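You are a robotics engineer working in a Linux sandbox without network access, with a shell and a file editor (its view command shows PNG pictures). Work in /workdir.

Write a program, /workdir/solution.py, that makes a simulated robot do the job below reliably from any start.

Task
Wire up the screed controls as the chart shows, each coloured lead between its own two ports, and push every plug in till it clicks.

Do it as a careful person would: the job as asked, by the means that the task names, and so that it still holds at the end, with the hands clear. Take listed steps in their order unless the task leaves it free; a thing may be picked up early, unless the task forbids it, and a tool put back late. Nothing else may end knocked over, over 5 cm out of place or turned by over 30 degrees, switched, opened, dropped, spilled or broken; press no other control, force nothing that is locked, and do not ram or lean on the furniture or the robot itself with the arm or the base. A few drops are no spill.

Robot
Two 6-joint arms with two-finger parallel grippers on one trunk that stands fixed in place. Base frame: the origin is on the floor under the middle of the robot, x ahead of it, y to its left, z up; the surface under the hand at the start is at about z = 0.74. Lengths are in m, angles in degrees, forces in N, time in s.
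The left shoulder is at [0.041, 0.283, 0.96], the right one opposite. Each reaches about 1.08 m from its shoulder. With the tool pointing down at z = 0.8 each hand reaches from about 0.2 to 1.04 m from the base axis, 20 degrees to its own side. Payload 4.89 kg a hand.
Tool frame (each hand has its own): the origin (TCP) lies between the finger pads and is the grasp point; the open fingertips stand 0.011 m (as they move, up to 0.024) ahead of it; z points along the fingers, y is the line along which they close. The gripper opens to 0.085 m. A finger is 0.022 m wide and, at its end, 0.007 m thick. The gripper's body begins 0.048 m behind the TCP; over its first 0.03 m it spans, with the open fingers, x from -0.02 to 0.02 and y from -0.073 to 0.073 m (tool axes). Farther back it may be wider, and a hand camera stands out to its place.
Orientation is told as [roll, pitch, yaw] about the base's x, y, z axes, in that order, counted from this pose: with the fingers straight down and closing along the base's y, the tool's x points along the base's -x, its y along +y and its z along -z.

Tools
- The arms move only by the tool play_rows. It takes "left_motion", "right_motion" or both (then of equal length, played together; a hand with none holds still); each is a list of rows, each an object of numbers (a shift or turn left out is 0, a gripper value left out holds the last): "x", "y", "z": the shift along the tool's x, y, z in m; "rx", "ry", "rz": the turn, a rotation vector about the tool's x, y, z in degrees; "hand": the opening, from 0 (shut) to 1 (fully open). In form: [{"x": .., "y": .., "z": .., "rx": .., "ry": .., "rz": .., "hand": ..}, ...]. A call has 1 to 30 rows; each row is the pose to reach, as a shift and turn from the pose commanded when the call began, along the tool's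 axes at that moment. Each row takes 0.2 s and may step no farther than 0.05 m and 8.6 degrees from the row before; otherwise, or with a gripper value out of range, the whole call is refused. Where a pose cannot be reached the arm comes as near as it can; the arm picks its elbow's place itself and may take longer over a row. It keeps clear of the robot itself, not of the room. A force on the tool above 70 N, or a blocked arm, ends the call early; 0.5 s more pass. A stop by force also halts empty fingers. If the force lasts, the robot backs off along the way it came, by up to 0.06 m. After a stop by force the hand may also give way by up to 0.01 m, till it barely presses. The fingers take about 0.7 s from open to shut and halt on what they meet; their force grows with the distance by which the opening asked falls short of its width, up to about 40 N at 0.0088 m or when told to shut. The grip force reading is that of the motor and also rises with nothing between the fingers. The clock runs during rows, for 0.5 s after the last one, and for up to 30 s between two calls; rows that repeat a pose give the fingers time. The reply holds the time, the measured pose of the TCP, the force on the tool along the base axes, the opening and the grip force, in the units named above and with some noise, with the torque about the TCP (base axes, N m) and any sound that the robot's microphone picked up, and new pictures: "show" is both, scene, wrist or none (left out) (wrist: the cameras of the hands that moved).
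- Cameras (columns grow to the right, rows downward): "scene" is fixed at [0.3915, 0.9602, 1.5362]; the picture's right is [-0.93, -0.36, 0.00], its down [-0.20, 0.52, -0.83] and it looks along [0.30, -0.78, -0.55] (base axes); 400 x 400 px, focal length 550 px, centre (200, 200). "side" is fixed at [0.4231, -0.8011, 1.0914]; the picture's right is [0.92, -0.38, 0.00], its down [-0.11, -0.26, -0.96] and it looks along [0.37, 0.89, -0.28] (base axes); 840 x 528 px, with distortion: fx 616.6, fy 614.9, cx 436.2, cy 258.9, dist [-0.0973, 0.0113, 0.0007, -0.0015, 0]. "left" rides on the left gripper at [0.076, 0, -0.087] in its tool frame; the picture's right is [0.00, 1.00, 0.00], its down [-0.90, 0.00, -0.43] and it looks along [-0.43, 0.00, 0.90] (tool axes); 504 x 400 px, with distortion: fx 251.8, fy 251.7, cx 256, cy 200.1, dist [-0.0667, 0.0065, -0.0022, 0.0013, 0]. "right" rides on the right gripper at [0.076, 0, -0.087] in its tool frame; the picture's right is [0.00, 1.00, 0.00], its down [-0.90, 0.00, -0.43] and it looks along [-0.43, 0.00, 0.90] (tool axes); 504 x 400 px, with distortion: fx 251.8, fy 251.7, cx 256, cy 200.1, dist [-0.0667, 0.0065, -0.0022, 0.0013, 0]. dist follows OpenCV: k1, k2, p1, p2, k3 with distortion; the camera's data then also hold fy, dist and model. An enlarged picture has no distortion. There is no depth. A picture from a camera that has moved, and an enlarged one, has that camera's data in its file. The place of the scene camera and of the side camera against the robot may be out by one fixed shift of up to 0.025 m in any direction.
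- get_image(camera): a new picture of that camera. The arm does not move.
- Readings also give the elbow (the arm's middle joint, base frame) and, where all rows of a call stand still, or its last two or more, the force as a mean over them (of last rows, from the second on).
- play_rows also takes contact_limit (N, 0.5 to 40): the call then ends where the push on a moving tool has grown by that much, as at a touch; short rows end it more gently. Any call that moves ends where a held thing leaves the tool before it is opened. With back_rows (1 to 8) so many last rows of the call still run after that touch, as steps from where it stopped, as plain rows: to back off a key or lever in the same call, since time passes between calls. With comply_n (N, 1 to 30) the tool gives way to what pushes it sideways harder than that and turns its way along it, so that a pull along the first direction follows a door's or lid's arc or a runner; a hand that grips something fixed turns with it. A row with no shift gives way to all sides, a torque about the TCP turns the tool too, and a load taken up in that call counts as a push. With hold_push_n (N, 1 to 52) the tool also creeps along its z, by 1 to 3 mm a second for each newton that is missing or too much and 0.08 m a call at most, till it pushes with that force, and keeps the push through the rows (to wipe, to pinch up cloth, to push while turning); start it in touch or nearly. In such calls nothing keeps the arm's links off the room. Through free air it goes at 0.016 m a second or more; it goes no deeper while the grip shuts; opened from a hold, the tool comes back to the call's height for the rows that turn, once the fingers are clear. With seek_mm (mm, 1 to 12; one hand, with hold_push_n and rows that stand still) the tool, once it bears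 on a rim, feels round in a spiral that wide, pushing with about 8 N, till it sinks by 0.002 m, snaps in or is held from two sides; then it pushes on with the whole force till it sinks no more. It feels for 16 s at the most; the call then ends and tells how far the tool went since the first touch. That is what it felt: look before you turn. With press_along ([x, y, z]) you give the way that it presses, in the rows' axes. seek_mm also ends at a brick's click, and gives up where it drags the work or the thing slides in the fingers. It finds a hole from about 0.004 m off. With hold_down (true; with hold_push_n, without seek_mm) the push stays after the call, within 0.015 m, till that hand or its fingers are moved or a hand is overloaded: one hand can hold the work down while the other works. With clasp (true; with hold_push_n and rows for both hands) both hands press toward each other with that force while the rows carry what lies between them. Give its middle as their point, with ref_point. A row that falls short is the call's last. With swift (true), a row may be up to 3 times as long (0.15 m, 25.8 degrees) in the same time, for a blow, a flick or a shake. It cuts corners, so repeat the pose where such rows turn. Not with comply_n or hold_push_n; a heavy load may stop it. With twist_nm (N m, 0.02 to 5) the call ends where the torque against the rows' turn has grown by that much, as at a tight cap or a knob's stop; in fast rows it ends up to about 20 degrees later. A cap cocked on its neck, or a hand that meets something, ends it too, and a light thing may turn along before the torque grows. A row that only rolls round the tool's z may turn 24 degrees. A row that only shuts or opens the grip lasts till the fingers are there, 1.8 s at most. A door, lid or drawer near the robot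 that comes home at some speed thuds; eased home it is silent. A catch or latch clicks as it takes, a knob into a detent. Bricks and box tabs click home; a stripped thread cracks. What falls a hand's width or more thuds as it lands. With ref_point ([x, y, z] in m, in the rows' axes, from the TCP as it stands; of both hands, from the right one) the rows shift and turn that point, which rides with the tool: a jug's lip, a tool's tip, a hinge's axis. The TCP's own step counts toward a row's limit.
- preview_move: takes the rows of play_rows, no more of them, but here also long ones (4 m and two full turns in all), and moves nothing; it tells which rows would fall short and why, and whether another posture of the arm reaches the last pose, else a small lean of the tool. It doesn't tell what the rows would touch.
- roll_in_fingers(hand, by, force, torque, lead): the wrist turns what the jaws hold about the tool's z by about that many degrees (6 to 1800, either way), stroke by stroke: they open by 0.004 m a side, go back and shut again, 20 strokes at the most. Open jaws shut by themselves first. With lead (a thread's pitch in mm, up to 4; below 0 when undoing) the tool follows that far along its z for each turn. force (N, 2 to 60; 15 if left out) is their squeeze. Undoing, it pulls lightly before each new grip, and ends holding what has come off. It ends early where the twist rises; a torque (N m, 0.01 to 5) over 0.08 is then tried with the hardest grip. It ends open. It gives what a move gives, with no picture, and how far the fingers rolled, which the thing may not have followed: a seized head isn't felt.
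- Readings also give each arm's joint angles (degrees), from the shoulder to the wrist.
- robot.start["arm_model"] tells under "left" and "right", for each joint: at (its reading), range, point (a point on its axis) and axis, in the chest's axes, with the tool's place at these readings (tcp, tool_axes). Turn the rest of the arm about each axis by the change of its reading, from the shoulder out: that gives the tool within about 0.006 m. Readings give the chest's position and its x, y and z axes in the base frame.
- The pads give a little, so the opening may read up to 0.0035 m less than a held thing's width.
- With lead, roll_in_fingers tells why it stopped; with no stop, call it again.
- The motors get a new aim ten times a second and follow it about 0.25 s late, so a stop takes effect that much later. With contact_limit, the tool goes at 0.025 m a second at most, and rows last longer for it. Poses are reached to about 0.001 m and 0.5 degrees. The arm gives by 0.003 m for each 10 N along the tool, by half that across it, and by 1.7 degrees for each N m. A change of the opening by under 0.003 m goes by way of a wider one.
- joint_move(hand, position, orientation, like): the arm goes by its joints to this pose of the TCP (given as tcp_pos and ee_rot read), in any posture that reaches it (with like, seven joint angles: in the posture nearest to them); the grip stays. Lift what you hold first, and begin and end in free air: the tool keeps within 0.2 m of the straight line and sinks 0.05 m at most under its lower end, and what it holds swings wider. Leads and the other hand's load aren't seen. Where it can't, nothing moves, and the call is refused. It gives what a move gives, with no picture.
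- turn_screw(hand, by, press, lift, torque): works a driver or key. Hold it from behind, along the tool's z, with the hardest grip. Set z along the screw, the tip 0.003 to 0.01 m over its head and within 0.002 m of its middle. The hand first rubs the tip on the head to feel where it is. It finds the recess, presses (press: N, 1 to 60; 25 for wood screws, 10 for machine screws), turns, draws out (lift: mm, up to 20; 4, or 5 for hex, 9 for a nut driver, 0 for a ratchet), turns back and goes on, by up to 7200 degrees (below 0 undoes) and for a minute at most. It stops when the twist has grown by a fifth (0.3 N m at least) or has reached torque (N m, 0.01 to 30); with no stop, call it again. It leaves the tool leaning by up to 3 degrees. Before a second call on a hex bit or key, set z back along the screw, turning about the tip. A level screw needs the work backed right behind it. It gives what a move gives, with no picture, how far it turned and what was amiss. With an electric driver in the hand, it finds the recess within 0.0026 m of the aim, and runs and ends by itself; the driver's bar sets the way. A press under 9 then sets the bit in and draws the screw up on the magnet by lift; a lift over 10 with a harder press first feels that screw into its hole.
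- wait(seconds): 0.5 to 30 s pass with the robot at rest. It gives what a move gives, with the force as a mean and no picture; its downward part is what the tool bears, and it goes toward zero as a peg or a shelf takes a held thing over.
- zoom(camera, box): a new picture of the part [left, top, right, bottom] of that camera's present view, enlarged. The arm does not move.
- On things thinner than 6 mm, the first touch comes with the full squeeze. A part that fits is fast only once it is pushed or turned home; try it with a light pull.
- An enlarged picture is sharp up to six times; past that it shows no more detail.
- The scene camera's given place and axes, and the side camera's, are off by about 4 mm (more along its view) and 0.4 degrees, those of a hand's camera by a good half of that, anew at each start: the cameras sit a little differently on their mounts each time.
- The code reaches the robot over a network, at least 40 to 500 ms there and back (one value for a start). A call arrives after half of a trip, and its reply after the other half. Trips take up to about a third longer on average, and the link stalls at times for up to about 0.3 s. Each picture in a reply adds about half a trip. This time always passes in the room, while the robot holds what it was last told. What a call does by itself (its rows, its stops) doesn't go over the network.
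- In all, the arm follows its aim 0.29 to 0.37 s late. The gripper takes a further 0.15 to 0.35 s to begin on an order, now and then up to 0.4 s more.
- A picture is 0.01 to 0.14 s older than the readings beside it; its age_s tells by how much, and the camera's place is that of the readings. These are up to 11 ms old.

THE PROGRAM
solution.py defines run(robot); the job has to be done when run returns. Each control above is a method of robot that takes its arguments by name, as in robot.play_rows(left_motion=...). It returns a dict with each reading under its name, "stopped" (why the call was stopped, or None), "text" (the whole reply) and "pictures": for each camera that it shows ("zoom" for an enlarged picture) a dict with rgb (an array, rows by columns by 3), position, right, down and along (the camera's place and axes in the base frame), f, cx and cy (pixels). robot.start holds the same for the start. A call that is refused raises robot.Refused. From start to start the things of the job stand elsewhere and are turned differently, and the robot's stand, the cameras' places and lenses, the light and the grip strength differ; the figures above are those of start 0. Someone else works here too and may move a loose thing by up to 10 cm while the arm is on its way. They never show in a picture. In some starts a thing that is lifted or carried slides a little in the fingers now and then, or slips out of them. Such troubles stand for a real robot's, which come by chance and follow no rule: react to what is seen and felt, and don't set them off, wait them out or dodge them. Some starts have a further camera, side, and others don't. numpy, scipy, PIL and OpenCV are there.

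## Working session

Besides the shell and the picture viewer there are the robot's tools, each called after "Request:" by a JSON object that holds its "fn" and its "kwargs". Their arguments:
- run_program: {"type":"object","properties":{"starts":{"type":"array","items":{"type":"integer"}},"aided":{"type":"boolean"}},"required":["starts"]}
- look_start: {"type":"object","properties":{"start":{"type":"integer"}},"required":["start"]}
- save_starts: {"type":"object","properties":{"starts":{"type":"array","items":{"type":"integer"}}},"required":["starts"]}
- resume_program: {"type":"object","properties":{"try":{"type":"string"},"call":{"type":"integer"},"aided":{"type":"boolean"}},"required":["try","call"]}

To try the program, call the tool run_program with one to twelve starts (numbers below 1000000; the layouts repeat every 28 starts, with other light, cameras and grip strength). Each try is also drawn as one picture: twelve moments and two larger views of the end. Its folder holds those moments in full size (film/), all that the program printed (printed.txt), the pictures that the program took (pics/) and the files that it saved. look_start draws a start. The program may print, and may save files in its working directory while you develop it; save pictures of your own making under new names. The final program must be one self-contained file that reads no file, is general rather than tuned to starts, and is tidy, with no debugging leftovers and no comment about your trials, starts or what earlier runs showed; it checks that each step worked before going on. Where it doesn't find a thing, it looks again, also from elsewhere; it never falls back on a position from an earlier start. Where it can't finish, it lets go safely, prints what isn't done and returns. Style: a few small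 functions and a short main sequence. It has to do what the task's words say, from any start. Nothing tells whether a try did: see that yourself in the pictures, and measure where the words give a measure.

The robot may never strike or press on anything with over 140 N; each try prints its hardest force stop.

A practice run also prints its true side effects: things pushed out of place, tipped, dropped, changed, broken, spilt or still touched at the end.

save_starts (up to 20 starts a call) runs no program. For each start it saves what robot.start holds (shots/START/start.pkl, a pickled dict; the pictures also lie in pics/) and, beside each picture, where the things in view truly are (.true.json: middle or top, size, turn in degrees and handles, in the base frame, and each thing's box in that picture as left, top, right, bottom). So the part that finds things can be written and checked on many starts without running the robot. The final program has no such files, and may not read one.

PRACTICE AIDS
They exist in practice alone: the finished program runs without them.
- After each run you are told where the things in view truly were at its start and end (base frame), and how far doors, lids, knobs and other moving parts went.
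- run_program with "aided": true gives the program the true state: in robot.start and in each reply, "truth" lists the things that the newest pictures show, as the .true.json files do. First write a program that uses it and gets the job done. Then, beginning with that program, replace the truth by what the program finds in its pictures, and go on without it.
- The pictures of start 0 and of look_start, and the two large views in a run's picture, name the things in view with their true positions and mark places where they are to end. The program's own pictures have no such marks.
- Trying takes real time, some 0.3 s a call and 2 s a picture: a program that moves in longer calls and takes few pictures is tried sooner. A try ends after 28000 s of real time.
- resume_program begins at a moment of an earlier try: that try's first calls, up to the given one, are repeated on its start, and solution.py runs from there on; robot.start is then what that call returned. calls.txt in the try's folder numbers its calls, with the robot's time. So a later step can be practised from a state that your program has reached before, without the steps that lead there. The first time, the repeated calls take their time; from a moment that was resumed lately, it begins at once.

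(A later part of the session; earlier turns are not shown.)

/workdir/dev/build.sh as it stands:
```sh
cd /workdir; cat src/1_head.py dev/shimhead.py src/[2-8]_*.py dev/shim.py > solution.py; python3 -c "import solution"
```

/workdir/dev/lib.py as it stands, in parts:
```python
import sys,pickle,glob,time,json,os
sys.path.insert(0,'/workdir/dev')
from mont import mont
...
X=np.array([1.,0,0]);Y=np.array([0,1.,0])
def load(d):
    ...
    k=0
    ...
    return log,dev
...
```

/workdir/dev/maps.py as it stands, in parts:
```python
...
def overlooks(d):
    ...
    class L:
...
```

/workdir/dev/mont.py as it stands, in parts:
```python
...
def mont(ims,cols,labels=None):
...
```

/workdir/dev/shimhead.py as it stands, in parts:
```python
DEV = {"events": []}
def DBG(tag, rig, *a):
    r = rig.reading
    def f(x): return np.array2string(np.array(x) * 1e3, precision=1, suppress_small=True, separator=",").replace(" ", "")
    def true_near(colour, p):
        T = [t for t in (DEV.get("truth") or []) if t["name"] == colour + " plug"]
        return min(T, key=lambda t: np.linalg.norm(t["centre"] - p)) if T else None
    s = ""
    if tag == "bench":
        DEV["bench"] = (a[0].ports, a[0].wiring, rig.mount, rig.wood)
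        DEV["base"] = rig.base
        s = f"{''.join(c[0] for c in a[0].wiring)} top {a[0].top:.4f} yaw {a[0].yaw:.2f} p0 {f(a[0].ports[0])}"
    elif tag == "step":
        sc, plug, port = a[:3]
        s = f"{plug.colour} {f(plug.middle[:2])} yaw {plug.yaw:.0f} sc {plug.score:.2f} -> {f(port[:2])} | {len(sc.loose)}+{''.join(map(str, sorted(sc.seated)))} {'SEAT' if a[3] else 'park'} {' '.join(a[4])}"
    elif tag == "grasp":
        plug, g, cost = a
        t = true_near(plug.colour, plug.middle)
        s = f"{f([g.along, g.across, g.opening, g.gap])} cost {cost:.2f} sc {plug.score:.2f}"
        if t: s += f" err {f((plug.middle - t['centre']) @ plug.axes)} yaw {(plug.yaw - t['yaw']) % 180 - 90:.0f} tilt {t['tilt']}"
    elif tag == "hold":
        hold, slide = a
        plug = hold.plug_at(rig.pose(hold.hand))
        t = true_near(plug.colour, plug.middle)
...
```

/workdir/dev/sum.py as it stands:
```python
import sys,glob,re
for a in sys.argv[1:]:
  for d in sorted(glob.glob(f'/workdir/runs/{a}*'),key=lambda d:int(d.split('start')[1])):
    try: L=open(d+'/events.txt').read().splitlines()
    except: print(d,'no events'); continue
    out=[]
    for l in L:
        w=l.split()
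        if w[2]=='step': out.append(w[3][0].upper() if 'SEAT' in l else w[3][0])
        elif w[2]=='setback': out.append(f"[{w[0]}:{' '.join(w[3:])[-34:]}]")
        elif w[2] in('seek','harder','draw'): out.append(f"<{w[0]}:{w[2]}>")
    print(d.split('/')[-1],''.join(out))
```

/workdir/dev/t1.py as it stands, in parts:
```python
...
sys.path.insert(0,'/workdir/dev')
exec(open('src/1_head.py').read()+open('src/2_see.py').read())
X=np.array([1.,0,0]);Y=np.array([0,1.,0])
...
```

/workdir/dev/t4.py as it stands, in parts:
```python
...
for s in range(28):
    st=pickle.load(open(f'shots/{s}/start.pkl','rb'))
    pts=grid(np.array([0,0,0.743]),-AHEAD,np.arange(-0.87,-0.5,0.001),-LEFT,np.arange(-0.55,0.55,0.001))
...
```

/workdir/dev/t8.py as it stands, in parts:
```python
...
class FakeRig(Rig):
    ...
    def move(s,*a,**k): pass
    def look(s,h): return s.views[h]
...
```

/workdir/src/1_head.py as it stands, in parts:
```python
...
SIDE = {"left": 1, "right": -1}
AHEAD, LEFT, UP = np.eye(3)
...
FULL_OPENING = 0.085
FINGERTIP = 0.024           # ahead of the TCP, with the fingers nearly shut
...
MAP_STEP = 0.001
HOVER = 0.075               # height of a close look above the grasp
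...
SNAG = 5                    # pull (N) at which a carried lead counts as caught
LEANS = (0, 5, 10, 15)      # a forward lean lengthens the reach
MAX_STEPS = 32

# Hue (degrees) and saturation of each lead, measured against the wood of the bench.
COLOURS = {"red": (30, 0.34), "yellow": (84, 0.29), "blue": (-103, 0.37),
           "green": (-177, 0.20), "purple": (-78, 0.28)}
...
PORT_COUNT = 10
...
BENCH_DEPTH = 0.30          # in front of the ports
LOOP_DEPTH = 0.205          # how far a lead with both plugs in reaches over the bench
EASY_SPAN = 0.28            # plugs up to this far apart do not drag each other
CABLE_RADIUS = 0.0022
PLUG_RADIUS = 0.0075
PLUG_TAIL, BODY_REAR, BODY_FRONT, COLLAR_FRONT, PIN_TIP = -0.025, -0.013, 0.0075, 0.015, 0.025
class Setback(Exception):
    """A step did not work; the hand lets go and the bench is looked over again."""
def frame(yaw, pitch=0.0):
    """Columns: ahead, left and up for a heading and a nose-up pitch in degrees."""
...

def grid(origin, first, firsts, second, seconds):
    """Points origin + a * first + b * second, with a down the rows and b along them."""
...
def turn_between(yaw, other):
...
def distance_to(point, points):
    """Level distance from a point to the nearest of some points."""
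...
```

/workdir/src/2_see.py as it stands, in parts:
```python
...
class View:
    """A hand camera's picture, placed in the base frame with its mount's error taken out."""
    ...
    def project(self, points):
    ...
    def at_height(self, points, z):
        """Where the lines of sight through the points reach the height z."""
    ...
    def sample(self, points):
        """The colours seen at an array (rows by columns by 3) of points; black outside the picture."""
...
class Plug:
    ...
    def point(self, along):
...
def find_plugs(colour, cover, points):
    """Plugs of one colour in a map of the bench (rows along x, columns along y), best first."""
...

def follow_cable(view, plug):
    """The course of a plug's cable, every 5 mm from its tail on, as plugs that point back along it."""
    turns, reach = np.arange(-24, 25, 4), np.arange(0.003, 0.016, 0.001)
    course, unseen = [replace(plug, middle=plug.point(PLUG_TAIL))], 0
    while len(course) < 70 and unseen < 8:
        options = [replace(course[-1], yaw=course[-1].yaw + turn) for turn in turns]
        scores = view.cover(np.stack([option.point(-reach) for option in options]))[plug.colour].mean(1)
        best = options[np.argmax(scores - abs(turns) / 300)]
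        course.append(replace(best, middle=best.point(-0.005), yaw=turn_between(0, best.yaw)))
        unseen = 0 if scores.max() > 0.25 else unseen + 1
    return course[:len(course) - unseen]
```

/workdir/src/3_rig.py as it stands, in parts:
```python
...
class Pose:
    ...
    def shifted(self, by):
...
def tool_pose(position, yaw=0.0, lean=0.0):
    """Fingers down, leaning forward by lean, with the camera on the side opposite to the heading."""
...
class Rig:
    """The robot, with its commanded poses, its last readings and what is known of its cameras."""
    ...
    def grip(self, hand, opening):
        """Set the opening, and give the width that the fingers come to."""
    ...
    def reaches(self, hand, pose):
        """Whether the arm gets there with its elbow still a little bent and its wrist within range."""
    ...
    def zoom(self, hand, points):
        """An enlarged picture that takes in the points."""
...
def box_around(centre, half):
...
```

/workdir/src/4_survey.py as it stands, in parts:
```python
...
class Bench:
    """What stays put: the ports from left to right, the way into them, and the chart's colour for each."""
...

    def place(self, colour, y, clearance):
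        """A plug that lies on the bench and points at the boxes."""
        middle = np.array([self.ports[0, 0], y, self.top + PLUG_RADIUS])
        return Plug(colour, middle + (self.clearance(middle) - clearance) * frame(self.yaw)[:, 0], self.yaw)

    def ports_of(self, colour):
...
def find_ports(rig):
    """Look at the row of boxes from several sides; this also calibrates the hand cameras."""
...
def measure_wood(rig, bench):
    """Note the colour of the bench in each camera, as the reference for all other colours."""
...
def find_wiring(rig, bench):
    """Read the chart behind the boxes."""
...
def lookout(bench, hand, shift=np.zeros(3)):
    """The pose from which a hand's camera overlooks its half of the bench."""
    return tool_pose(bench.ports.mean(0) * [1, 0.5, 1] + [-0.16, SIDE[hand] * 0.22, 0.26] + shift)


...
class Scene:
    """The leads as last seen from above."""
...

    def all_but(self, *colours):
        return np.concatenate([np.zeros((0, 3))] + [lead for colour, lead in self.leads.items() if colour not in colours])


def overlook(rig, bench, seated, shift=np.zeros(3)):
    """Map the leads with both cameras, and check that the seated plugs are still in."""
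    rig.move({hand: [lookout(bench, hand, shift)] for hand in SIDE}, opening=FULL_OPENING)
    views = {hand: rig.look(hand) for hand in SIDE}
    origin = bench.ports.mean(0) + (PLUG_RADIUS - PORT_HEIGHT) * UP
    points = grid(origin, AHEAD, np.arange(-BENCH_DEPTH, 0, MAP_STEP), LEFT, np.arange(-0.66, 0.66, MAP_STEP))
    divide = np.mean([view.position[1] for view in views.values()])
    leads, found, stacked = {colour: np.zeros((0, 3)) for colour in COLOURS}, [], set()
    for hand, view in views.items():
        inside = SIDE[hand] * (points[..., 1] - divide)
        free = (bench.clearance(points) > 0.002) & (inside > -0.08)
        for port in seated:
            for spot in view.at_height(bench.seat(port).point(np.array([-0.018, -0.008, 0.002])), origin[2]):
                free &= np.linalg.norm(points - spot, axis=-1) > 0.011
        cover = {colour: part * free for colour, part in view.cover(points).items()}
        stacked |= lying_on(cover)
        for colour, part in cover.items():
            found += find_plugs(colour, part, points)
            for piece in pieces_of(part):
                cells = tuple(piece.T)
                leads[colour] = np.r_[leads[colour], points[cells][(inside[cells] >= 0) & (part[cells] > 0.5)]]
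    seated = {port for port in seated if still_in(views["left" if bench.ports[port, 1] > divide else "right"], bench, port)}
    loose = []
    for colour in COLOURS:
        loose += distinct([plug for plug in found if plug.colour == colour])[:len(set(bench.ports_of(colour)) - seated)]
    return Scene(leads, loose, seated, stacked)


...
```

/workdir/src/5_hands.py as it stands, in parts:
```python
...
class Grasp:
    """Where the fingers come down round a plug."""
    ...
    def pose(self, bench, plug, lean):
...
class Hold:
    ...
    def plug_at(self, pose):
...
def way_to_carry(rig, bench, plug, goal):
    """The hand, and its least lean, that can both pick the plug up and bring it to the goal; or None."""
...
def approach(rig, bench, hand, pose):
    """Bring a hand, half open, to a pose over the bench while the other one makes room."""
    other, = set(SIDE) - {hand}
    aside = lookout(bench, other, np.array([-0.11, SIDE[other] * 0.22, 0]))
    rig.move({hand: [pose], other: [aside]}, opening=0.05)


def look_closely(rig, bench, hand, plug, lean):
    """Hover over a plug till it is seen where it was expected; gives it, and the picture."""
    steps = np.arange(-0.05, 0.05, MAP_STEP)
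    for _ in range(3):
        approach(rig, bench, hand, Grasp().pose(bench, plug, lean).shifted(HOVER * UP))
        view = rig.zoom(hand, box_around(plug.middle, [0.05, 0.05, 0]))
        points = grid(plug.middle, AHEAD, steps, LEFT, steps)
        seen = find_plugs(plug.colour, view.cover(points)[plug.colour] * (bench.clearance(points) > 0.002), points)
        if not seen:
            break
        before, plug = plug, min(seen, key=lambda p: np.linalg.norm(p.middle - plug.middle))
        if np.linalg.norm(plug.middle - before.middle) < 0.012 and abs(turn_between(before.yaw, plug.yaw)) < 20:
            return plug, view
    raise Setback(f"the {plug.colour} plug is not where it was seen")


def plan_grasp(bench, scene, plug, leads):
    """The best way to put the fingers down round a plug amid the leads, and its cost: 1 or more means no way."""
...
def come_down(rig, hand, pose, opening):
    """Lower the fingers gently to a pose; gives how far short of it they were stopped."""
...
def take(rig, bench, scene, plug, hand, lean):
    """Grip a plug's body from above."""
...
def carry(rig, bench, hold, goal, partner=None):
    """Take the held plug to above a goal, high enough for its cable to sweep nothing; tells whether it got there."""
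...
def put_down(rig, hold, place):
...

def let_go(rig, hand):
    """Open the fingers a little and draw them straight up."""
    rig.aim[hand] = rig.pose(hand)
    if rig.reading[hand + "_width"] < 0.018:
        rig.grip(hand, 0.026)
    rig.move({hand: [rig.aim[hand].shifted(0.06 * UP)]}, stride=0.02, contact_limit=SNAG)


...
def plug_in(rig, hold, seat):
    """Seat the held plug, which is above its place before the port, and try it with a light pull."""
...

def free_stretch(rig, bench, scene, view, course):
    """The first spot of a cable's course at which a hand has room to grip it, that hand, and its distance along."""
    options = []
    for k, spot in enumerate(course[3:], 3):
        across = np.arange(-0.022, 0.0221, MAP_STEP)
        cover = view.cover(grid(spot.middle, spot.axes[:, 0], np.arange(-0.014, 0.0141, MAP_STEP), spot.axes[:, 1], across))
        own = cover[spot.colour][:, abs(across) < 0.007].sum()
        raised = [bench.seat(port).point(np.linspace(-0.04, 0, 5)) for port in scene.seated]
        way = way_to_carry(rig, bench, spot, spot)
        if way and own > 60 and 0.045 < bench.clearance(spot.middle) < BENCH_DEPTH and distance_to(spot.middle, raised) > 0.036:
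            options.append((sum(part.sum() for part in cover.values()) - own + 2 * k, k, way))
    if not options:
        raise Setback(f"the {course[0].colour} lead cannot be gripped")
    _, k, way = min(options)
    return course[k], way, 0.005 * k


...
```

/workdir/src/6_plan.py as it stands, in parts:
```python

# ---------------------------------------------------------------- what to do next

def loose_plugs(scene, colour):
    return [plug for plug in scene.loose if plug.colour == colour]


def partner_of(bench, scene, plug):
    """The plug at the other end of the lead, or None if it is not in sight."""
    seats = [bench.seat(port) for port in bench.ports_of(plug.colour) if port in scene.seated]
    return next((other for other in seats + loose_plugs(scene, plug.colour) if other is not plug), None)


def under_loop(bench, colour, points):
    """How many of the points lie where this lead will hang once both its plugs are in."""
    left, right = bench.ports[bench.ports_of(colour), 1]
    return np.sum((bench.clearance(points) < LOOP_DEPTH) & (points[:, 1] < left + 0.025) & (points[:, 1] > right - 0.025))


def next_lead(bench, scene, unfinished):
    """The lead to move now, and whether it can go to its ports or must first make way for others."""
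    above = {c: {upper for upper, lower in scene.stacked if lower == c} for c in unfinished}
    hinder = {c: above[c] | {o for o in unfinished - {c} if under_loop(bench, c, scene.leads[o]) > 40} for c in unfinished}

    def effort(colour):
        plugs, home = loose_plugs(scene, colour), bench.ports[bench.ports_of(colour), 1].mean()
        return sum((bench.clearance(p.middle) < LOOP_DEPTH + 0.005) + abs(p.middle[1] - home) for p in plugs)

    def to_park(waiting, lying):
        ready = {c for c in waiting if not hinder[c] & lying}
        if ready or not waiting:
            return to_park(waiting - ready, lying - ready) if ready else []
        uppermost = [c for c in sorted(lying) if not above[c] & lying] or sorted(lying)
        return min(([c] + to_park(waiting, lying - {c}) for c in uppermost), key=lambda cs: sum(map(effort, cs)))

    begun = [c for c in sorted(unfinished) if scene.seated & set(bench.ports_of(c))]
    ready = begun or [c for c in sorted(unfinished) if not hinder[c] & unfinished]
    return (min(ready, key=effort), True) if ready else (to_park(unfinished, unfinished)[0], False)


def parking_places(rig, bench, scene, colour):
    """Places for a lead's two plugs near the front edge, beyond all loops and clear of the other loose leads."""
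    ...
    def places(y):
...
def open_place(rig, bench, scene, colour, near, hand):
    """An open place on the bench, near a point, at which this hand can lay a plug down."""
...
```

View /workdir/dev/a.png

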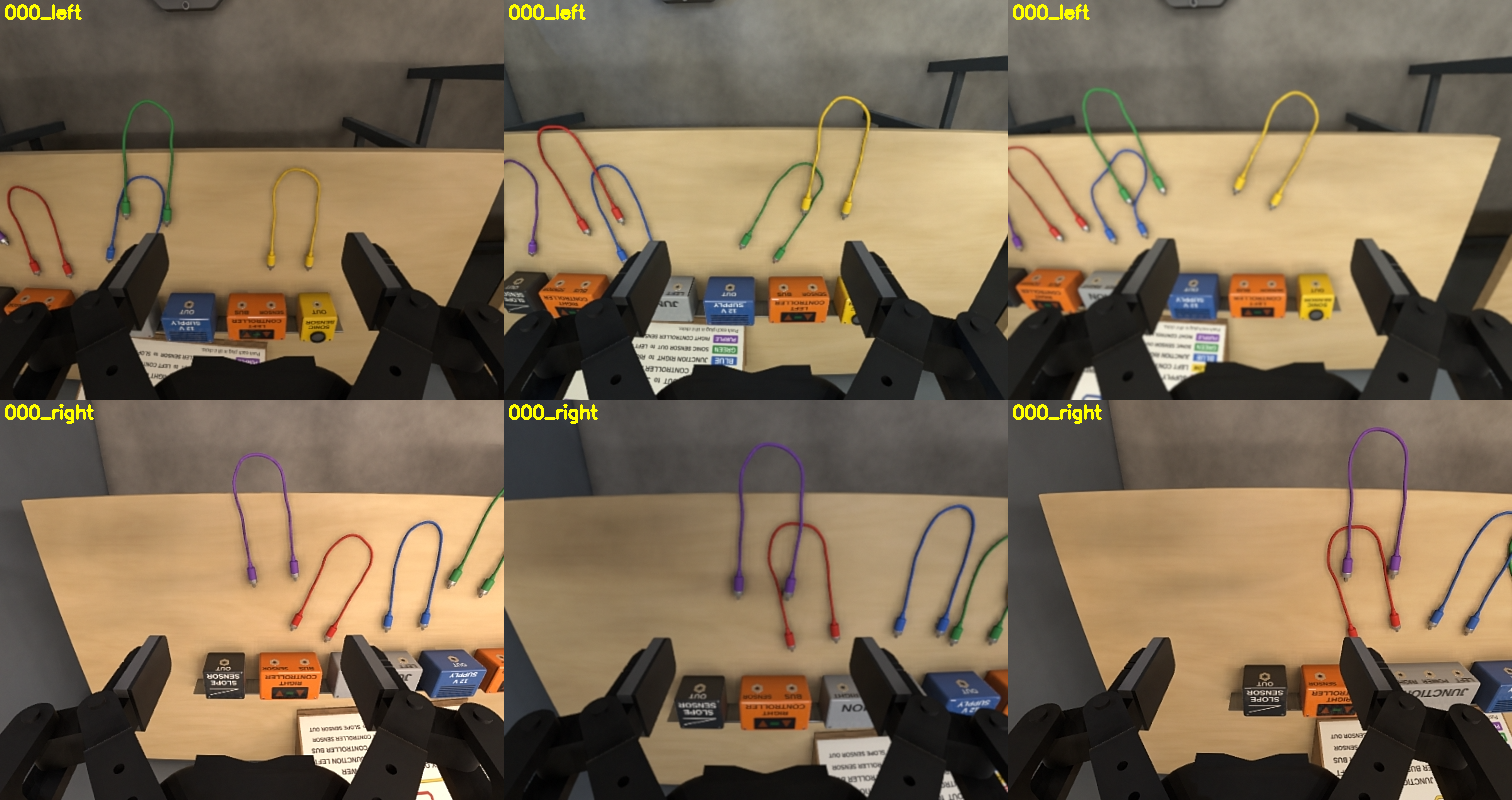

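```bash
cd /workdir && cat > dev/t9.py <<'E'
from lib import *
for s in range(28):
    T={}
    for f in glob.glob(f'shots/{s}/pics/*.true.json'):
        for t in json.load(open(f))['things']:
            if 'lead' in t['name']: T[t['name']]=t
    for n,t in T.items():
        c=np.array(t['corners']);k=c[:,0].argmin()
        if c[k,0]<0.55: print(s,n[0],c[k],end='; ')
print()
log,dev=load('runs/012_start0')
class R(Rig):
    def __init__(s): s.base=dev['base']
r=R();print(r.base)
for tilt in (0,15,25,35):
    ax=frame(0,tilt)@tool_pose(np.zeros(3),90).axes
    ys=[y for y in np.arange(-0.6,1,0.01) if r.reaches('left',Pose(np.array([0.805,y,0.74+0.29])-0.022*ax[:,2],ax))]
    print(tilt,ys[:1],ys[-1:])
print([ (e[2]['pictures']['zoom']['file'],e[1]) for e in log if e[0]=='zoom'][:2])
E
python3 dev/t9.py
```

```text
1 p [ 0.537 -0.132  0.741]; 2 g [0.549 0.083 0.741]; 2 p [ 0.533 -0.319  0.739]; 4 p [ 0.525 -0.309  0.738]; 5 p [ 0.537 -0.269  0.741]; 6 g [0.506 0.064 0.733]; 10 g [0.543 0.029 0.74 ]; 11 y [0.544 0.212 0.741]; 14 y [0.533 0.392 0.738]; 16 y [0.537 0.161 0.74 ]; 16 p [ 0.527 -0.259  0.738]; 17 p [ 0.515 -0.179  0.734]; 18 y [0.547 0.186 0.743]; 19 y [0.513 0.31  0.733]; 19 g [0.508 0.005 0.731]; 23 y [0.497 0.143 0.739]; 25 g [0.546 0.111 0.741]; 26 y [0.51  0.28  0.734]; 26 g [0.545 0.041 0.741]; 27 g [0.534 0.14  0.739]; 
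{'left': array([0.0599, 0.4201, 0.9598]), 'right': array([ 0.0599, -0.4199,  0.9598])}
0 [np.float64(0.030000000000000582)] [np.float64(0.8100000000000013)]
15 [np.float64(-0.07999999999999952)] [np.float64(0.9200000000000014)]
25 [np.float64(-0.14999999999999958)] [np.float64(0.9900000000000014)]
35 [np.float64(-0.19999999999999962)] [np.float64(0.9900000000000014)]
[('runs/012_start0/pics/016_zoom.png', {'camera': 'left', 'box': [100, 155, 328, 227]}), ('runs/012_start0/pics/022_zoom.png', {'camera': 'right', 'box': [189, 119, 330, 248]})]
```

```bash
cd /workdir && cp -r src dev/src_v2 && python3 - <<'E'
import re
def sub(f,a,b,n=1):
    s=open(f).read(); assert s.count(a)>=1,(f,a); open(f,'w').write(s.replace(a,b) if n==0 else s.replace(a,b,n))
H,S,V,D='src/1_head.py','src/2_see.py','src/4_survey.py','src/5_hands.py'
sub(H,'''MAX_STEPS = 32
''','''MAX_STEPS = 40

# A lead is carried by the middle of its cable, with the tool tilted outward for reach.
HANG, TILT = 0.28, 30
# Shares of the way ahead and of the way up as that middle swings about the plugs.
ARC = ((0, 0), (0.08, 0.17), (0.19, 0.34), (0.32, 0.51), (0.51, 0.68), (0.81, 0.85), (1, 1))
ARC_HEIGHT = 0.235
''')
sub(H,'''CABLE_RADIUS = 0.0022
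''','''CABLE_LENGTH, CABLE_RADIUS = 0.365, 0.0022
CABLE_STEP = 0.005          # between the spots of a traced cable
HALF_GAP = 0.038            # half the distance between the plugs of a relaxed lead
''')
s=open(S).read()
s=s[:s.index('def follow_cable')]+'''def follow_cable(view, plug):
    """The course of a plug's cable from its tail on, as spots that point back along it."""
    turns, reach = np.arange(-24, 25, 4), np.arange(0.003, 0.016, 0.001)
    course, unseen = [replace(plug, middle=plug.point(PLUG_TAIL))], 0
    while len(course) < CABLE_LENGTH / CABLE_STEP - 3 and unseen < 8:
        options = [replace(course[-1], yaw=course[-1].yaw + turn) for turn in turns]
        scores = view.cover(np.stack([option.point(-reach) for option in options]))[plug.colour].mean(1)
        best = options[np.argmax(scores - abs(turns) / 300)]
        course.append(replace(best, middle=best.point(-CABLE_STEP), yaw=turn_between(0, best.yaw)))
        unseen = 0 if scores.max() > 0.25 else unseen + 1
    return course[:len(course) - unseen]


def find_cable(view, spot):
    """The stretch of cable at or beside a spot, or None."""
    offsets = np.array([(across, turn) for across in np.arange(-0.016, 0.0161, MAP_STEP) for turn in range(-30, 31, 6)])
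    options = [replace(spot, middle=spot.middle + across * spot.axes[:, 1], yaw=spot.yaw + turn) for across, turn in offsets]
    scores = view.cover(np.stack([option.point(np.linspace(-0.01, 0.01, 11)) for option in options]))[spot.colour].mean(1)
    best = np.argmax(scores - 10 * abs(offsets[:, 0]))
    across, turn = offsets[(scores > scores[best] - 0.1) & (abs(offsets[:, 0] - offsets[best, 0]) < 0.005)].mean(0)
    return replace(spot, middle=spot.middle + across * spot.axes[:, 1], yaw=spot.yaw + turn) if scores[best] > 0.6 else None


def clutter_at(view, spot):
    """The area (square mm) of other cables where the fingers would come down round a spot; more if the spot is hidden."""
    across = np.arange(-0.022, 0.0221, MAP_STEP)
    cover = view.cover(grid(spot.middle, spot.axes[:, 0], np.arange(-0.014, 0.0141, MAP_STEP), spot.axes[:, 1], across))
    own = np.sum(cover[spot.colour][:, abs(across) < 0.007] > 0.5)
    return sum(np.sum(part > 0.5) for part in cover.values()) - own + 3 * max(0, 70 - own) + max(0, own - 200)
'''
open(S,'w').write(s)
sub(V,'''tool_pose(bench.ports.mean(0) * [1, 0.5, 1] + [-0.16, SIDE[hand] * 0.22, 0.26] + shift)''','''tool_pose(bench.ports.mean(0) + [-0.16, SIDE[hand] * 0.27, 0.27] + shift)''')
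sub(V,'''    def all_but(self, *colours):
        return np.concatenate([np.zeros((0, 3))] + [lead for colour, lead in self.leads.items() if colour not in colours])
''','''    def points_of(self, colours):
        return np.concatenate([np.zeros((0, 3))] + [self.leads[colour] for colour in colours])

    def plugs_of(self, colour):
        return [plug for plug in self.loose if plug.colour == colour]
''')
sub(V,'''    rig.move({hand: [lookout(bench, hand, shift)] for hand in SIDE}, opening=FULL_OPENING)
''','''    if not rig.move({hand: [lookout(bench, hand, shift)] for hand in SIDE}, opening=FULL_OPENING):
        raise Setback("a hand is held back")
''')
sub(V,'''    def place(self, colour, y, clearance):
        """A plug that lies on the bench and points at the boxes."""
        middle = np.array([self.ports[0, 0], y, self.top + PLUG_RADIUS])''','''    def place(self, colour, y, clearance, height=PLUG_RADIUS):
        """A plug that lies on the bench and points at the boxes."""
        middle = np.array([self.ports[0, 0], y, self.top + height])''')
s=open(D).read()
s=s[:s.index('def free_stretch')]
s=s.replace('''def look_closely(rig, bench, hand, plug, lean):
    """Hover over a plug till it is seen where it was expected; gives it, and the picture."""
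    steps = np.arange(-0.05, 0.05, MAP_STEP)
    for _ in range(3):
        approach(rig, bench, hand, Grasp().pose(bench, plug, lean).shifted(HOVER * UP))
        view = rig.zoom(hand, box_around(plug.middle, [0.05, 0.05, 0]))
        points = grid(plug.middle, AHEAD, steps, LEFT, steps)
        seen = find_plugs(plug.colour, view.cover(points)[plug.colour] * (bench.clearance(points) > 0.002), points)
        if not seen:
            break
        before, plug = plug, min(seen, key=lambda p: np.linalg.norm(p.middle - plug.middle))
        if np.linalg.norm(plug.middle - before.middle) < 0.012 and abs(turn_between(before.yaw, plug.yaw)) < 20:
            return plug, view
    raise Setback(f"the {plug.colour} plug is not where it was seen")
''','''def find_again(bench, view, plug):
    """The plug, as a new picture shows it."""
    steps = np.arange(-0.05, 0.05, MAP_STEP)
    points = grid(plug.middle, AHEAD, steps, LEFT, steps)
    seen = find_plugs(plug.colour, view.cover(points)[plug.colour] * (bench.clearance(points) > 0.002), points)
    if not seen:
        raise Setback(f"the {plug.colour} plug is not where it was seen")
    return min(seen, key=lambda p: np.linalg.norm(p.middle - plug.middle) - 0.05 * p.score)


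def look_closely(rig, bench, hand, plug, lean):
    """Hover over a plug till it is seen where it was expected; gives it, and the picture."""
    for _ in range(3):
        approach(rig, bench, hand, Grasp().pose(bench, plug, lean).shifted(HOVER * UP))
        view = rig.zoom(hand, box_around(plug.middle, [0.05, 0.05, 0]))
        expected, plug = plug, find_again(bench, view, plug)
        if np.linalg.norm(plug.middle - expected.middle) < 0.012 and abs(turn_between(expected.yaw, plug.yaw)) < 20:
            return plug, view
    raise Setback(f"the {plug.colour} plug does not lie still")
''')
s=s.replace('''def let_go(rig, hand):
    """Open the fingers a little and draw them straight up."""
    rig.aim[hand] = rig.pose(hand)
    if rig.reading[hand + "_width"] < 0.018:
        rig.grip(hand, 0.026)
    rig.move({hand: [rig.aim[hand].shifted(0.06 * UP)]}, stride=0.02, contact_limit=SNAG)
''','''def let_go(rig, bench, hand):
    """Open the fingers a little and draw them straight up; if a cable clings to them, try other openings."""
    for opening in (0.026, 0.05, 0.012, FULL_OPENING):
        rig.aim[hand] = start = rig.pose(hand)
        rig.grip(hand, opening)
        if rig.move({hand: [start.at_height(max(start.position[2], bench.top + 0.15))]}, stride=0.02, contact_limit=SNAG):
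            return
        rig.move({hand: [start]}, stride=0.02, contact_limit=SNAG)
''')
s=s.replace('np.array([-0.11, SIDE[other] * 0.22, 0])','np.array([-0.11, SIDE[other] * 0.17, 0])')
s+='''def open_place(rig, bench, scene, hand, plug, near):
    """An open place on the bench, near a point, at which this hand can lay a plug down."""
    others = cKDTree(np.r_[scene.points_of(set(COLOURS) - {plug.colour})[:, :2], [[9, 9]]])
    raised = [bench.seat(port).point(np.arange(-0.12, 0, 0.01)) for port in scene.seated]

    def cost(place):
        room = others.query(place.point(np.linspace(-0.05, 0.025, 6))[:, :2])[0].min()
        return (distance_to(near, place.middle) - 8 * min(room, 0.03) - 8 * min(distance_to(place.middle, raised), 0.04)
                + (not rig.reaches(hand, Grasp().pose(bench, place, 0))))

    return min((bench.place(plug.colour, near[1] + y, clearance) for y in np.arange(-0.2, 0.21, 0.01)
                for clearance in (0.09, 0.12, 0.15, 0.18)), key=cost)


def seat_plug(rig, bench, scene, plug, port):
    """Take a plug to a port and seat it. If that fails, it is laid down before the fingers open."""
    seat, retreat = bench.seat(port), plug
    hold = take(rig, bench, scene, plug, *way_to_carry(rig, bench, plug, seat))
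    try:
        if not carry(rig, bench, hold, before(seat), partner_of(bench, scene, plug)):
            raise Setback(f"the {plug.colour} lead was caught or lost on the way")
        retreat = open_place(rig, bench, scene, hold.hand, plug, seat.middle)
        plug_in(rig, hold, seat)
    except Setback:
        if rig.reading[hold.hand + "_width"] > 0.002:
            carry(rig, bench, hold, retreat)
            put_down(rig, hold, replace(retreat, middle=np.r_[hold.plug_at(rig.pose(hold.hand)).middle[:2], retreat.middle[2]]))
        raise


def partner_of(bench, scene, plug):
    """The plug at the other end of the lead, or None if it is not in sight."""
    seats = [bench.seat(port) for port in bench.ports_of(plug.colour) if port in scene.seated]
    return next((other for other in seats + scene.plugs_of(plug.colour) if other is not plug), None)


# ---------------------------------------------------------------- handling a cable

def pinch_pose(spot, tilt=0.0):
    """The pose in which the fingertips hold a cable at a spot, with the tool tilted away from the robot."""
    axes = frame(0, tilt) @ tool_pose(np.zeros(3), spot.yaw).axes
    return Pose(spot.middle - (FINGERTIP - CABLE_RADIUS + 0.0005) * axes[:, 2], axes)


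def view_lead(rig, bench, scene, hand, colour):
    """A picture of one whole lead, from above."""
    points = scene.leads[colour]
    middle = bench.place(colour, (points[:, 1].min() + points[:, 1].max()) / 2, 0.25, height=0.25).middle
    approach(rig, bench, hand, tool_pose(middle, 90 * SIDE[hand]))
    return rig.look(hand)


def best_spot(bench, scene, view, course, wanted, failures):
    """The spot of a cable's course, near a wanted length along it, with the most room for the fingers; and its length."""
    raised = [bench.seat(port).point(np.linspace(-0.04, 0, 5)) for port in scene.seated]
    costs = {k: clutter_at(view, spot) + 1000 * abs(k * CABLE_STEP - wanted) + 60 * tries_at(failures, spot)
             for k, spot in enumerate(course) if k >= 3 and abs(k * CABLE_STEP - wanted) < 0.1
             and bench.clearance(spot.middle) > 0.045 and distance_to(spot.middle, raised) > 0.036}
    if not costs:
        raise Setback(f"the {course[0].colour} cable cannot be gripped")
    k = min(costs, key=costs.get)
    DBG("spot", None, course[0].colour, len(course), k, round(costs[k]), course[k].middle.round(3), round(course[k].yaw))
    return course[k], k * CABLE_STEP


def tries_at(failures, spot):
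    return sum(distance_to(spot.middle, place) < 0.012 for place in failures)


def pinch(rig, bench, hand, spot):
    """Grip a cable at a spot; gives the spot as it is held. Beyond the bench's edge a cable sags."""
    spot = replace(spot, middle=np.r_[spot.middle[:2], bench.top + CABLE_RADIUS])
    approach(rig, bench, hand, pinch_pose(spot).shifted(HOVER * UP))
    seen = find_cable(rig.look(hand), spot)
    if not seen:
        raise Setback(f"the {spot.colour} cable is not where it was seen")
    seen.middle[2] -= np.clip(0.35 * (bench.clearance(seen.middle) - BENCH_DEPTH - 0.035), 0, 0.016)
    short = come_down(rig, hand, pinch_pose(seen), 0.022)
    width = rig.grip(hand, 0)
    DBG("pinch", rig, hand, ((seen.middle - spot.middle) * 1e3).round(1), round(seen.yaw - spot.yaw), short, width)
    if not 0.002 < width < 0.0065:
        raise Setback(f"the {spot.colour} cable is not in the fingers")
    return seen


def swing(low, ahead, share=1.0):
    """Poses, from the bench up, that swing a gripped lead about its plugs till it is a level shift ahead."""
    shift = np.r_[ahead[:2], ARC_HEIGHT]
    return [pinch_pose(replace(low, middle=low.middle + shift * [a, a, up]), TILT * up) for a, up in ARC if up <= share]


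def landing(bench, colour, y, yaw):
    """The poses, from the bench up, of laying a lead down at y with its plugs toward the boxes."""
    low = bench.place(colour, y, BENCH_DEPTH - 0.003, CABLE_RADIUS + 0.001)
    return swing(replace(low, yaw=bench.yaw + np.copysign(90, yaw)), 0.215 * low.axes[:, 0])


def lay_out(rig, bench, scene, colour, hand, y, failures):
    """Lift a whole lead by the middle of its cable, let it hang out, and lay it down at y."""
    view = view_lead(rig, bench, scene, hand, colour)
    plugs = scene.plugs_of(colour)
    course = follow_cable(view, find_again(bench, view, plugs[0]))
    spot, length = best_spot(bench, scene, view, course, CABLE_LENGTH / 2, failures)
    failures.append(spot.middle)
    spot = pinch(rig, bench, hand, replace(spot, yaw=turn_between(180 * (spot.yaw * SIDE[hand] < 0), spot.yaw)))
    feet = np.mean([plug.middle for plug in plugs], 0)
    rise = swing(spot, bench.place(colour, feet[1], max(bench.clearance(feet), 0.13)).middle - spot.middle)
    fall = landing(bench, colour, y, spot.yaw)
    hang = bench.top + FINGERTIP + HANG + abs(length - CABLE_LENGTH / 2)
    arrived = rig.move({hand: rise + [rise[-1].at_height(hang), fall[-1].at_height(hang)] + fall[::-1]}, contact_limit=SNAG)
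    DBG("laid", rig, arrived, rig.reading["stopped"], rig.reading[hand + "_width"], rig.reading[hand + "_tcp_pos"])
    if not arrived:
        here = rig.pose(hand).position
        below = [pose for pose in landing(bench, colour, here[1], spot.yaw) if pose.position[2] < here[2]]
        if below and rig.reading[hand + "_width"] > 0.002:
            rig.move({hand: below[::-1]}, contact_limit=SNAG)
        raise Setback(f"the {colour} lead was caught or lost on the way")


def draw_out(rig, bench, scene, colour, port, failures):
    """Free the loose plug of a half-wired lead: grip the cable behind it and lay it in an open place near its port."""
    hand = "left" if bench.ports[port, 1] > 0 else "right"
    view = view_lead(rig, bench, scene, hand, colour)
    if scene.plugs_of(colour):
        course = follow_cable(view, scene.plugs_of(colour)[0])
    else:
        seat, = [bench.seat(other) for other in bench.ports_of(colour) if other != port]
        course = [replace(spot, yaw=turn_between(180, spot.yaw)) for spot in follow_cable(view, seat)[::-1]]
    spot, length = best_spot(bench, scene, view, course, 0.015, failures)
    failures.append(spot.middle)
    if not rig.reaches(hand, pinch_pose(spot).shifted(HOVER * UP)):
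        raise Setback(f"the {colour} cable is out of reach")
    spot, hanging = pinch(rig, bench, hand, spot), (length + 0.075) * UP
    place = open_place(rig, bench, scene, hand, spot, bench.seat(port).point(-0.1))
    path = [(spot, spot.point(-0.03) + 0.03 * UP), (spot, spot.point(-0.04) + hanging), (place, place.point(-0.03) + hanging)]
    rig.move({hand: [pinch_pose(replace(which, middle=middle)) for which, middle in path]}, contact_limit=SNAG)
    rig.move({hand: [pinch_pose(replace(place, middle=place.point(PLUG_TAIL - length)))]}, contact_limit=SNAG)
'''
open(D,'w').write(s)
open('src/6_plan.py','w').write('''

# ---------------------------------------------------------------- what to do next

def open_ports(bench, scene, colour):
    return [port for port in bench.ports_of(colour) if port not in scene.seated]


def under_loop(bench, colour, points):
    """How many of the points lie where this lead will hang once both its plugs are in."""
    left, right = bench.ports[bench.ports_of(colour), 1]
    return np.sum((bench.clearance(points) < LOOP_DEPTH) & (points[:, 1] < left + 0.025) & (points[:, 1] > right - 0.025))


def next_lead(bench, scene, unfinished):
    """The lead to move now, and whether it can go to its ports or must first make way for others."""
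    above = {c: {upper for upper, lower in scene.stacked if lower == c} for c in unfinished}
    hinder = {c: above[c] | {o for o in unfinished - {c} if under_loop(bench, c, scene.leads[o]) > 40} for c in unfinished}

    def way_home(colour):
        return abs(scene.leads[colour][:, 1].mean() - bench.ports[bench.ports_of(colour), 1].mean())

    def to_park(waiting, lying):
        ready = {c for c in waiting if not hinder[c] & lying}
        if ready or not waiting:
            return to_park(waiting - ready, lying - ready) if ready else []
        uppermost = [c for c in sorted(lying) if not above[c] & lying] or sorted(lying)
        return min(([c] + to_park(waiting, lying - {c}) for c in uppermost), key=lambda cs: sum(1 - way_home(c) for c in cs))

    begun = [c for c in sorted(unfinished) if len(open_ports(bench, scene, c)) == 1]
    ready = begun or [c for c in sorted(unfinished) if not hinder[c] & unfinished]
    return (min(ready, key=way_home), True) if ready else (to_park(unfinished, unfinished)[0], False)


def laying_place(rig, bench, scene, colour, ready):
    """The hand and the y for laying a lead out: by its own ports if it is ready, else where it hinders no other."""
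    waiting = {c for c in COLOURS if open_ports(bench, scene, c)} - {colour}
    others, loose = scene.points_of(set(COLOURS) - {colour}), scene.points_of(waiting)
    by_plugs = others[abs(bench.clearance(others) - 0.11) < 0.045, 1]
    now, home = scene.leads[colour][:, 1].mean(), bench.ports[bench.ports_of(colour), 1].mean()

    def cost(y):
        legs = np.array([bench.place(colour, y + side, 0.1).middle for side in (-HALF_GAP - 0.015, 0, HALF_GAP + 0.015)])
        room = abs(abs(by_plugs - y) - HALF_GAP).min(initial=1)
        in_way = 30 * max(0, 0.08 - abs(loose[:, 1] - y).min(initial=1)) + sum(under_loop(bench, c, legs) for c in waiting)
        return 12 * max(0, 0.028 - room) + (abs(y - home) if ready else in_way + (abs(y - home) + abs(y - now)) / 2)

    for y in sorted(bench.ports[:, 1].mean() + np.arange(-0.58, 0.581, 0.005), key=cost):
        for hand in sorted(SIDE, key=lambda h: -SIDE[h] * (now + y)):
            if all(rig.reaches(hand, landing(bench, colour, at, SIDE[hand])[-1].shifted(0.05 * UP)) for at in (now, y)):
                return hand, y
    raise Setback(f"the {colour} lead is out of reach")


def awkwardness(rig, bench, scene, plug, port):
    """How unwise it is to take this plug to this port as its lead now lies; up to 1 is fine."""
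    seat, plugs = bench.seat(port), scene.plugs_of(plug.colour)
    ports = open_ports(bench, scene, plug.colour)
    if not way_to_carry(rig, bench, plug, seat):
        return np.inf
    crowding = [plan_grasp(bench, scene, p, scene.leads)[1] + 3 * max(0, 0.8 - p.score) for p in plugs]
    cost = 2.4 * min(max(crowding), 1.5) + (len(plugs) < len(ports))
    if len(plugs) == 2:
        partner = partner_of(bench, scene, plug)
        on_left = plug.middle[1] > partner.middle[1]
        cost += 3 * (on_left != (port == ports[0])) + 2 * (on_left != (seat.middle[1] > partner.middle[1]))
        cost += 2 * (distance_to(partner.middle, seat.point(np.arange(-0.14, 0.03, 0.01))) < 0.03)
        cost += 30 * max(0, distance_to(partner.middle, seat.middle) - EASY_SPAN)
        cost += sum(abs(turn_between(bench.yaw, p.yaw)) > 70 for p in plugs) + 0.1 * distance_to(plug.middle, seat.middle)
    return cost


def advance(rig, bench, scene, seated, failures, relaid):
    """Make the one move that helps most: seat a plug, lay a lead out anew, or free a plug."""
    in_sight = {c for c in COLOURS if len(scene.leads[c]) and (scene.plugs_of(c) or len(open_ports(bench, scene, c)) == 1)}
    if not in_sight:
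        raise Setback("the remaining leads are not in sight")
    colour, ready = next_lead(bench, scene, in_sight)
    ports = open_ports(bench, scene, colour)
    moves = [(awkwardness(rig, bench, scene, plug, port) + 1.2 * tries_at(failures, plug), plug, port)
             for plug in scene.plugs_of(colour) for port in ports if ready]
    cost, plug, port = min(moves, key=lambda move: move[0], default=(np.inf, None, None))
    DBG("step", rig, scene, colour, plug, port, cost, ready, relaid[colour])
    if cost < (1 if len(ports) == 2 else 2.4) + relaid[colour]:
        failures.append(plug.middle)
        seat_plug(rig, bench, scene, plug, port)
        seated.add(port)
        failures.clear()
        relaid[colour] = 0
    elif len(ports) == 2:
        relaid[colour] += ready
        lay_out(rig, bench, scene, colour, *laying_place(rig, bench, scene, colour, ready), failures)
    else:
        relaid[colour] += 1
        draw_out(rig, bench, scene, colour, ports[0], failures)


def look_over(rig, bench, seated):
    """The bench as it is now; if plugs are missing, the best of several looks from different places."""
    scenes = []
    for shift in ([0, 0, 0], [-0.04, 0.09, -0.02], [0, -0.09, 0.03]):
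        scenes.append(overlook(rig, bench, seated, np.array(shift)))
        if len(scenes[-1].loose) + len(scenes[-1].seated) == PORT_COUNT:
            break
    return max(scenes, key=lambda scene: len(scene.loose) + 2 * len(scene.seated))


def wire_up(rig, bench, seated):
    """Go on step by step till a look shows all plugs in; the ports that are done are kept in seated."""
    failures, relaid = [], Counter()
    for _ in range(MAX_STEPS):
        try:
            scene = look_over(rig, bench, seated)
            seated &= scene.seated
            if len(seated) == PORT_COUNT:
                return
            advance(rig, bench, scene, seated, failures, relaid)
        except Setback as setback:
            DBG("setback", rig, setback)
        for hand in SIDE:
            if rig.aim[hand].position[2] < bench.top + 0.2:
                let_go(rig, bench, hand)


def run(robot):
    rig, seated = Rig(robot), set()
    bench = find_ports(rig)
    rig.move({hand: [lookout(bench, hand)] for hand in SIDE})
    measure_wood(rig, bench)
    bench.wiring = find_wiring(rig, bench)
    DBG("bench", rig, bench)
    wire_up(rig, bench, seated)
    print("seated", len(seated))
''')
sub('dev/shimhead.py','    r = rig.reading\n','    rig = DEV_RIG[0] = rig or DEV_RIG[0]\n    r = rig.reading\n')
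sub('dev/shimhead.py','DEV = {"events": []}','DEV = {"events": []}\nDEV_RIG = [None]')
s=open('dev/shimhead.py').read()
a=s.index('        sc, plug, port = a[:3]');b=s.index('    elif tag == "grasp"')
s=s[:a]+'''        sc, colour, plug, port, cost, ready, relaid = a
        s = f"{colour} {'ready' if ready else 'park'} cost {cost:.2f} relaid {relaid} | {len(sc.loose)}+{''.join(map(str, sorted(sc.seated)))} " + " ".join(sorted(u[0] + ">" + l[0] for u, l in sc.stacked))
        s += " | " + " ".join(f"{'*' * (p is plug)}{f(p.middle[:2])} y{p.yaw:.0f} s{p.score:.2f}" for p in sc.plugs_of(colour)) + f" -> {port}"
'''+s[b:]
open('dev/shimhead.py','w').write(s)
open('dev/sum.py','w').write('''import sys,glob,re
for a in sys.argv[1:]:
  for d in sorted(glob.glob(f'/workdir/runs/{a}*'),key=lambda d:int(d.split('start')[1])):
    try: L=open(d+'/events.txt').read().splitlines()
    except: print(d,'no events'); continue
    out=[]
    for l in L:
        w=l.split()
        if w[2]=='step': c=w[3][0]; out.append(c.upper()); park=w[4]=='park'
        elif w[2]=='spot': out[-1]=c+("_" if park else "~")
        elif w[2]=='setback': out.append(f"[{w[0]}:{' '.join(w[3:])[-34:]}]")
        elif w[2] in('seek','harder'): out.append(f"<{w[0]}:{w[2]}>")
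    print(d.split('/')[-1],L[-1].split()[1],''.join(out))
''')
E
sh dev/build.sh; cat dev/t8.py
```

```text
# dry run of the planner on recorded overlooks
from maps import *
import lib
class Stop(Exception): pass
class FakeRig(Rig):
    def __init__(s,views,dev):
        s.views=views; s.base=dev.get('base') or {h:np.add(pickle.load(open('/workdir/shots/0/start.pkl','rb'))['arm_model'][h]['point'][0],[0,0,.96]) for h in SIDE}
    def move(s,*a,**k): pass
    def look(s,h): return s.views[h]
def show(tag,rig,*a):
    if tag=='step': print('  ',a[1].colour,a[1].middle[:2].round(3),'->',a[2][:2],a[3:]); raise Stop
lib.DBG=show
for a in sys.argv[1:]:
    d,_,idx=a.partition(':'); d='/workdir/runs/'+d
    b,ov=overlooks(d); log,dev=load(d)
    for k in idx.split(','):
        t=time.process_time(); rig=FakeRig(ov[int(k)][1],dev)
        sc=overlook(rig,b,set(range(10))); sc=overlook(rig,b,sc.seated); t1=time.process_time()
        print(a,k,len(sc.loose),sorted(sc.seated),end='')
        try: advance(rig,b,sc,[])
        except Stop: pass
        except Exception as e: print(repr(e))
        print('     cpu',round((t1-t)/2,1),round(time.process_time()-t1,1))
```

```bash
cd /workdir && cat > dev/t8.py <<'E'
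# dry run of the planner on recorded overlooks
from maps import *
import lib
class Stop(Exception): pass
class FakeRig(Rig):
    def __init__(s,views,dev):
        s.views=views; s.base=dev.get('base') or {h:np.add(pickle.load(open('/workdir/shots/0/start.pkl','rb'))['arm_model'][h]['point'][0],[0,0,.96]) for h in SIDE}
    def move(s,*a,**k): return True
    def look(s,h): return s.views[h]
def show(tag,rig,*a):
    if tag=='step': print('  ',a[1],a[3],round(a[4],2),a[5],sorted(u[0]+'>'+l[0] for u,l in a[0].stacked),end=' ')
def stop(name):
    def f(rig,bench,scene,*a): print(name,[x for x in a if isinstance(x,(str,float,int))],end=''); raise Stop
    return f
lib.DBG=show
for n in('seat_plug','lay_out','draw_out'): setattr(lib,n,stop(n))
for a in sys.argv[1:]:
    d,_,idx=a.partition(':'); d='/workdir/runs/'+d
    b,ov=overlooks(d); log,dev=load(d)
    for k in idx.split(','):
        t=time.process_time(); rig=FakeRig(ov[int(k)][1],dev)
        sc=overlook(rig,b,set(range(10))); sc=overlook(rig,b,sc.seated); t1=time.process_time()
        print(a,k,len(sc.loose),sorted(sc.seated),end='')
        try: advance(rig,b,sc,set(),[],Counter())
        except Stop: pass
        except Setback as e: print(repr(e))
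        print('     cpu',round((t1-t)/2,1),round(time.process_time()-t1,1))
E
python3 dev/t8.py 012_start{0,1,3,5,6,7,8,12,15,17}:0,2
cat > dev/t10.py <<'E'
from lib import *
ims=[]
for s in (6,14,16,17,19,20,23,26,5,1,10,3):
    st=pickle.load(open(f'shots/{s}/start.pkl','rb'))
    for h in SIDE:
        p=st['pictures'][h]; v=View(p)
        pts=grid(np.array([0.62,v.position[1],0.74]),AHEAD,np.arange(0,0.15,0.004),LEFT,np.arange(-0.2,0.2,0.004))
        v=View(p,wood=np.median(v.sample(pts).reshape(-1,3),0))
        T=json.load(open(f'shots/{s}/pics/000_{h}.true.json'))['things']
        im=p['rgb'][...,::-1].copy()
        b=Bench(np.array([[0.89,y,0.776] for y in (0.375,-0.36)]))
        done=set()
        for t in T:
            c=t['name'].split()[0]
            if 'plug' in t['name'] and c not in done and abs(t['centre'][1]-v.position[1])<0.2:
                pl=Plug(c,np.array(t['centre']),turn_between(0,t['yaw']+90))
                if abs(pl.yaw)>90: pl.yaw=turn_between(180,pl.yaw)
                try:
                    pl=find_again(b,v,pl); done.add(c)
                    co=follow_cable(v,pl)
                    for q in v.project(np.array([k.middle for k in co]))[::2]: cv2.circle(im,tuple(int(round(x)) for x in q),1,(255,255,255),-1)
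                    sp,l=best_spot(b,Scene({},[],set(),set()),v,co,CABLE_LENGTH/2,[])
                    sp=find_cable(v,sp) or sp
                    q=v.project(np.array([sp.middle+k*0.015*sp.axes[:,1] for k in(-1,1)])).round().astype(int)
                    cv2.line(im,tuple(map(int,q[0])),tuple(map(int,q[1])),(0,0,0),2)
                    cv2.putText(im,f"{len(co)}:{l/0.005:.0f}",tuple(map(int,q[0]+[0,-14])),0,0.4,(255,255,0),1)
                except Setback as e: print(s,e)
        ims.append(im[20:290,80:430])
cv2.imwrite('dev/a.png',mont(ims[:20],5))
E
python3 dev/t10.py
```

```text
012_start0:0,2 0 10 []   red None inf False [] lay_out ['red', 'right', np.float64(-0.5000261451536051)]     cpu 1.3 0.0
012_start0:0,2 2 10 []   yellow None inf False [] lay_out ['yellow', 'left', np.float64(0.45497385484639585)]     cpu 1.1 0.0
012_start1:0,2 0 10 []   purple 8 0.01 True ['b>r'] seat_plug [8]     cpu 1.5 0.1
012_start1:0,2 2 8 [8, 9]   blue 7 1.2 True ['b>r'] lay_out ['blue', 'left', np.float64(-0.05496977332995759)]     cpu 1.5 0.1
012_start3:0,2 0 10 []   purple 9 0.01 True ['b>r'] seat_plug [9]     cpu 1.3 0.1
012_start3:0,2 2 8 [8, 9]   blue None inf False ['b>r'] lay_out ['blue', 'right', np.float64(-0.2652756122946839)]     cpu 1.2 0.0
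012_start5:0,2 0 10 []   purple 8 0.01 True ['y>g'] seat_plug [8]     cpu 1.4 0.1
012_start5:0,2 2 8 [8, 9]   blue None inf False ['y>g'] lay_out ['blue', 'right', np.float64(-0.2649637598443593)]     cpu 1.3 0.0
012_start6:0,2 0 10 []   purple 9 0.01 True ['g>b'] seat_plug [9]     cpu 1.5 0.1
012_start6:0,2 2 8 [8, 9]   green None inf False ['g>b'] lay_out ['green', 'left', np.float64(0.44497175081791007)]     cpu 1.4 0.0
012_start7:0,2 0 10 []   purple 9 0.01 True ['r>b'] seat_plug [9]     cpu 1.4 0.1
012_start7:0,2 2 8 [8, 9]   blue None inf False [] lay_out ['blue', 'right', np.float64(-0.2650172390942817)]     cpu 1.3 0.0
012_start8:0,2 0 10 []   purple 8 0.01 True ['b>r'] seat_plug [8]     cpu 1.3 0.1
012_start8:0,2 2 8 [8, 9]   blue None inf False ['b>r'] lay_out ['blue', 'right', np.float64(-0.16020119493752577)]     cpu 1.3 0.0
012_start12:0,2 0 10 []   purple 9 0.01 True [] seat_plug [9]     cpu 1.3 0.1
012_start12:0,2 2 8 [8, 9]   red None inf False [] lay_out ['red', 'right', np.float64(-0.28032328394479555)]     cpu 1.2 0.0
012_start15:0,2 0 10 []   red None inf False [] lay_out ['red', 'right', np.float64(-0.5396442582504374)]     cpu 1.4 0.0
012_start15:0,2 2 10 []   yellow None inf False [] lay_out ['yellow', 'left', np.float64(0.35535574174956347)]     cpu 1.3 0.0
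012_start17:0,2 0 10 []   purple None inf False ['b>g', 'g>b', 'p>r'] lay_out ['purple', 'right', np.float64(-0.3445802996365286)]     cpu 1.4 0.0
012_start17:0,2 2 10 []   red None inf False ['b>g', 'g>b'] lay_out ['red', 'right', np.float64(-0.4495802996365287)]     cpu 1.4 0.0
14 the green cable cannot be gripped
16 the green cable cannot be gripped
20 the yellow cable cannot be gripped
23 the green cable cannot be gripped
23 the blue plug is not where it was seen
26 the green cable cannot be gripped
10 the red plug is not where it was seen
3 the red plug is not where it was seen
3 the yellow cable cannot be gripped
3 the green cable cannot be gripped
```

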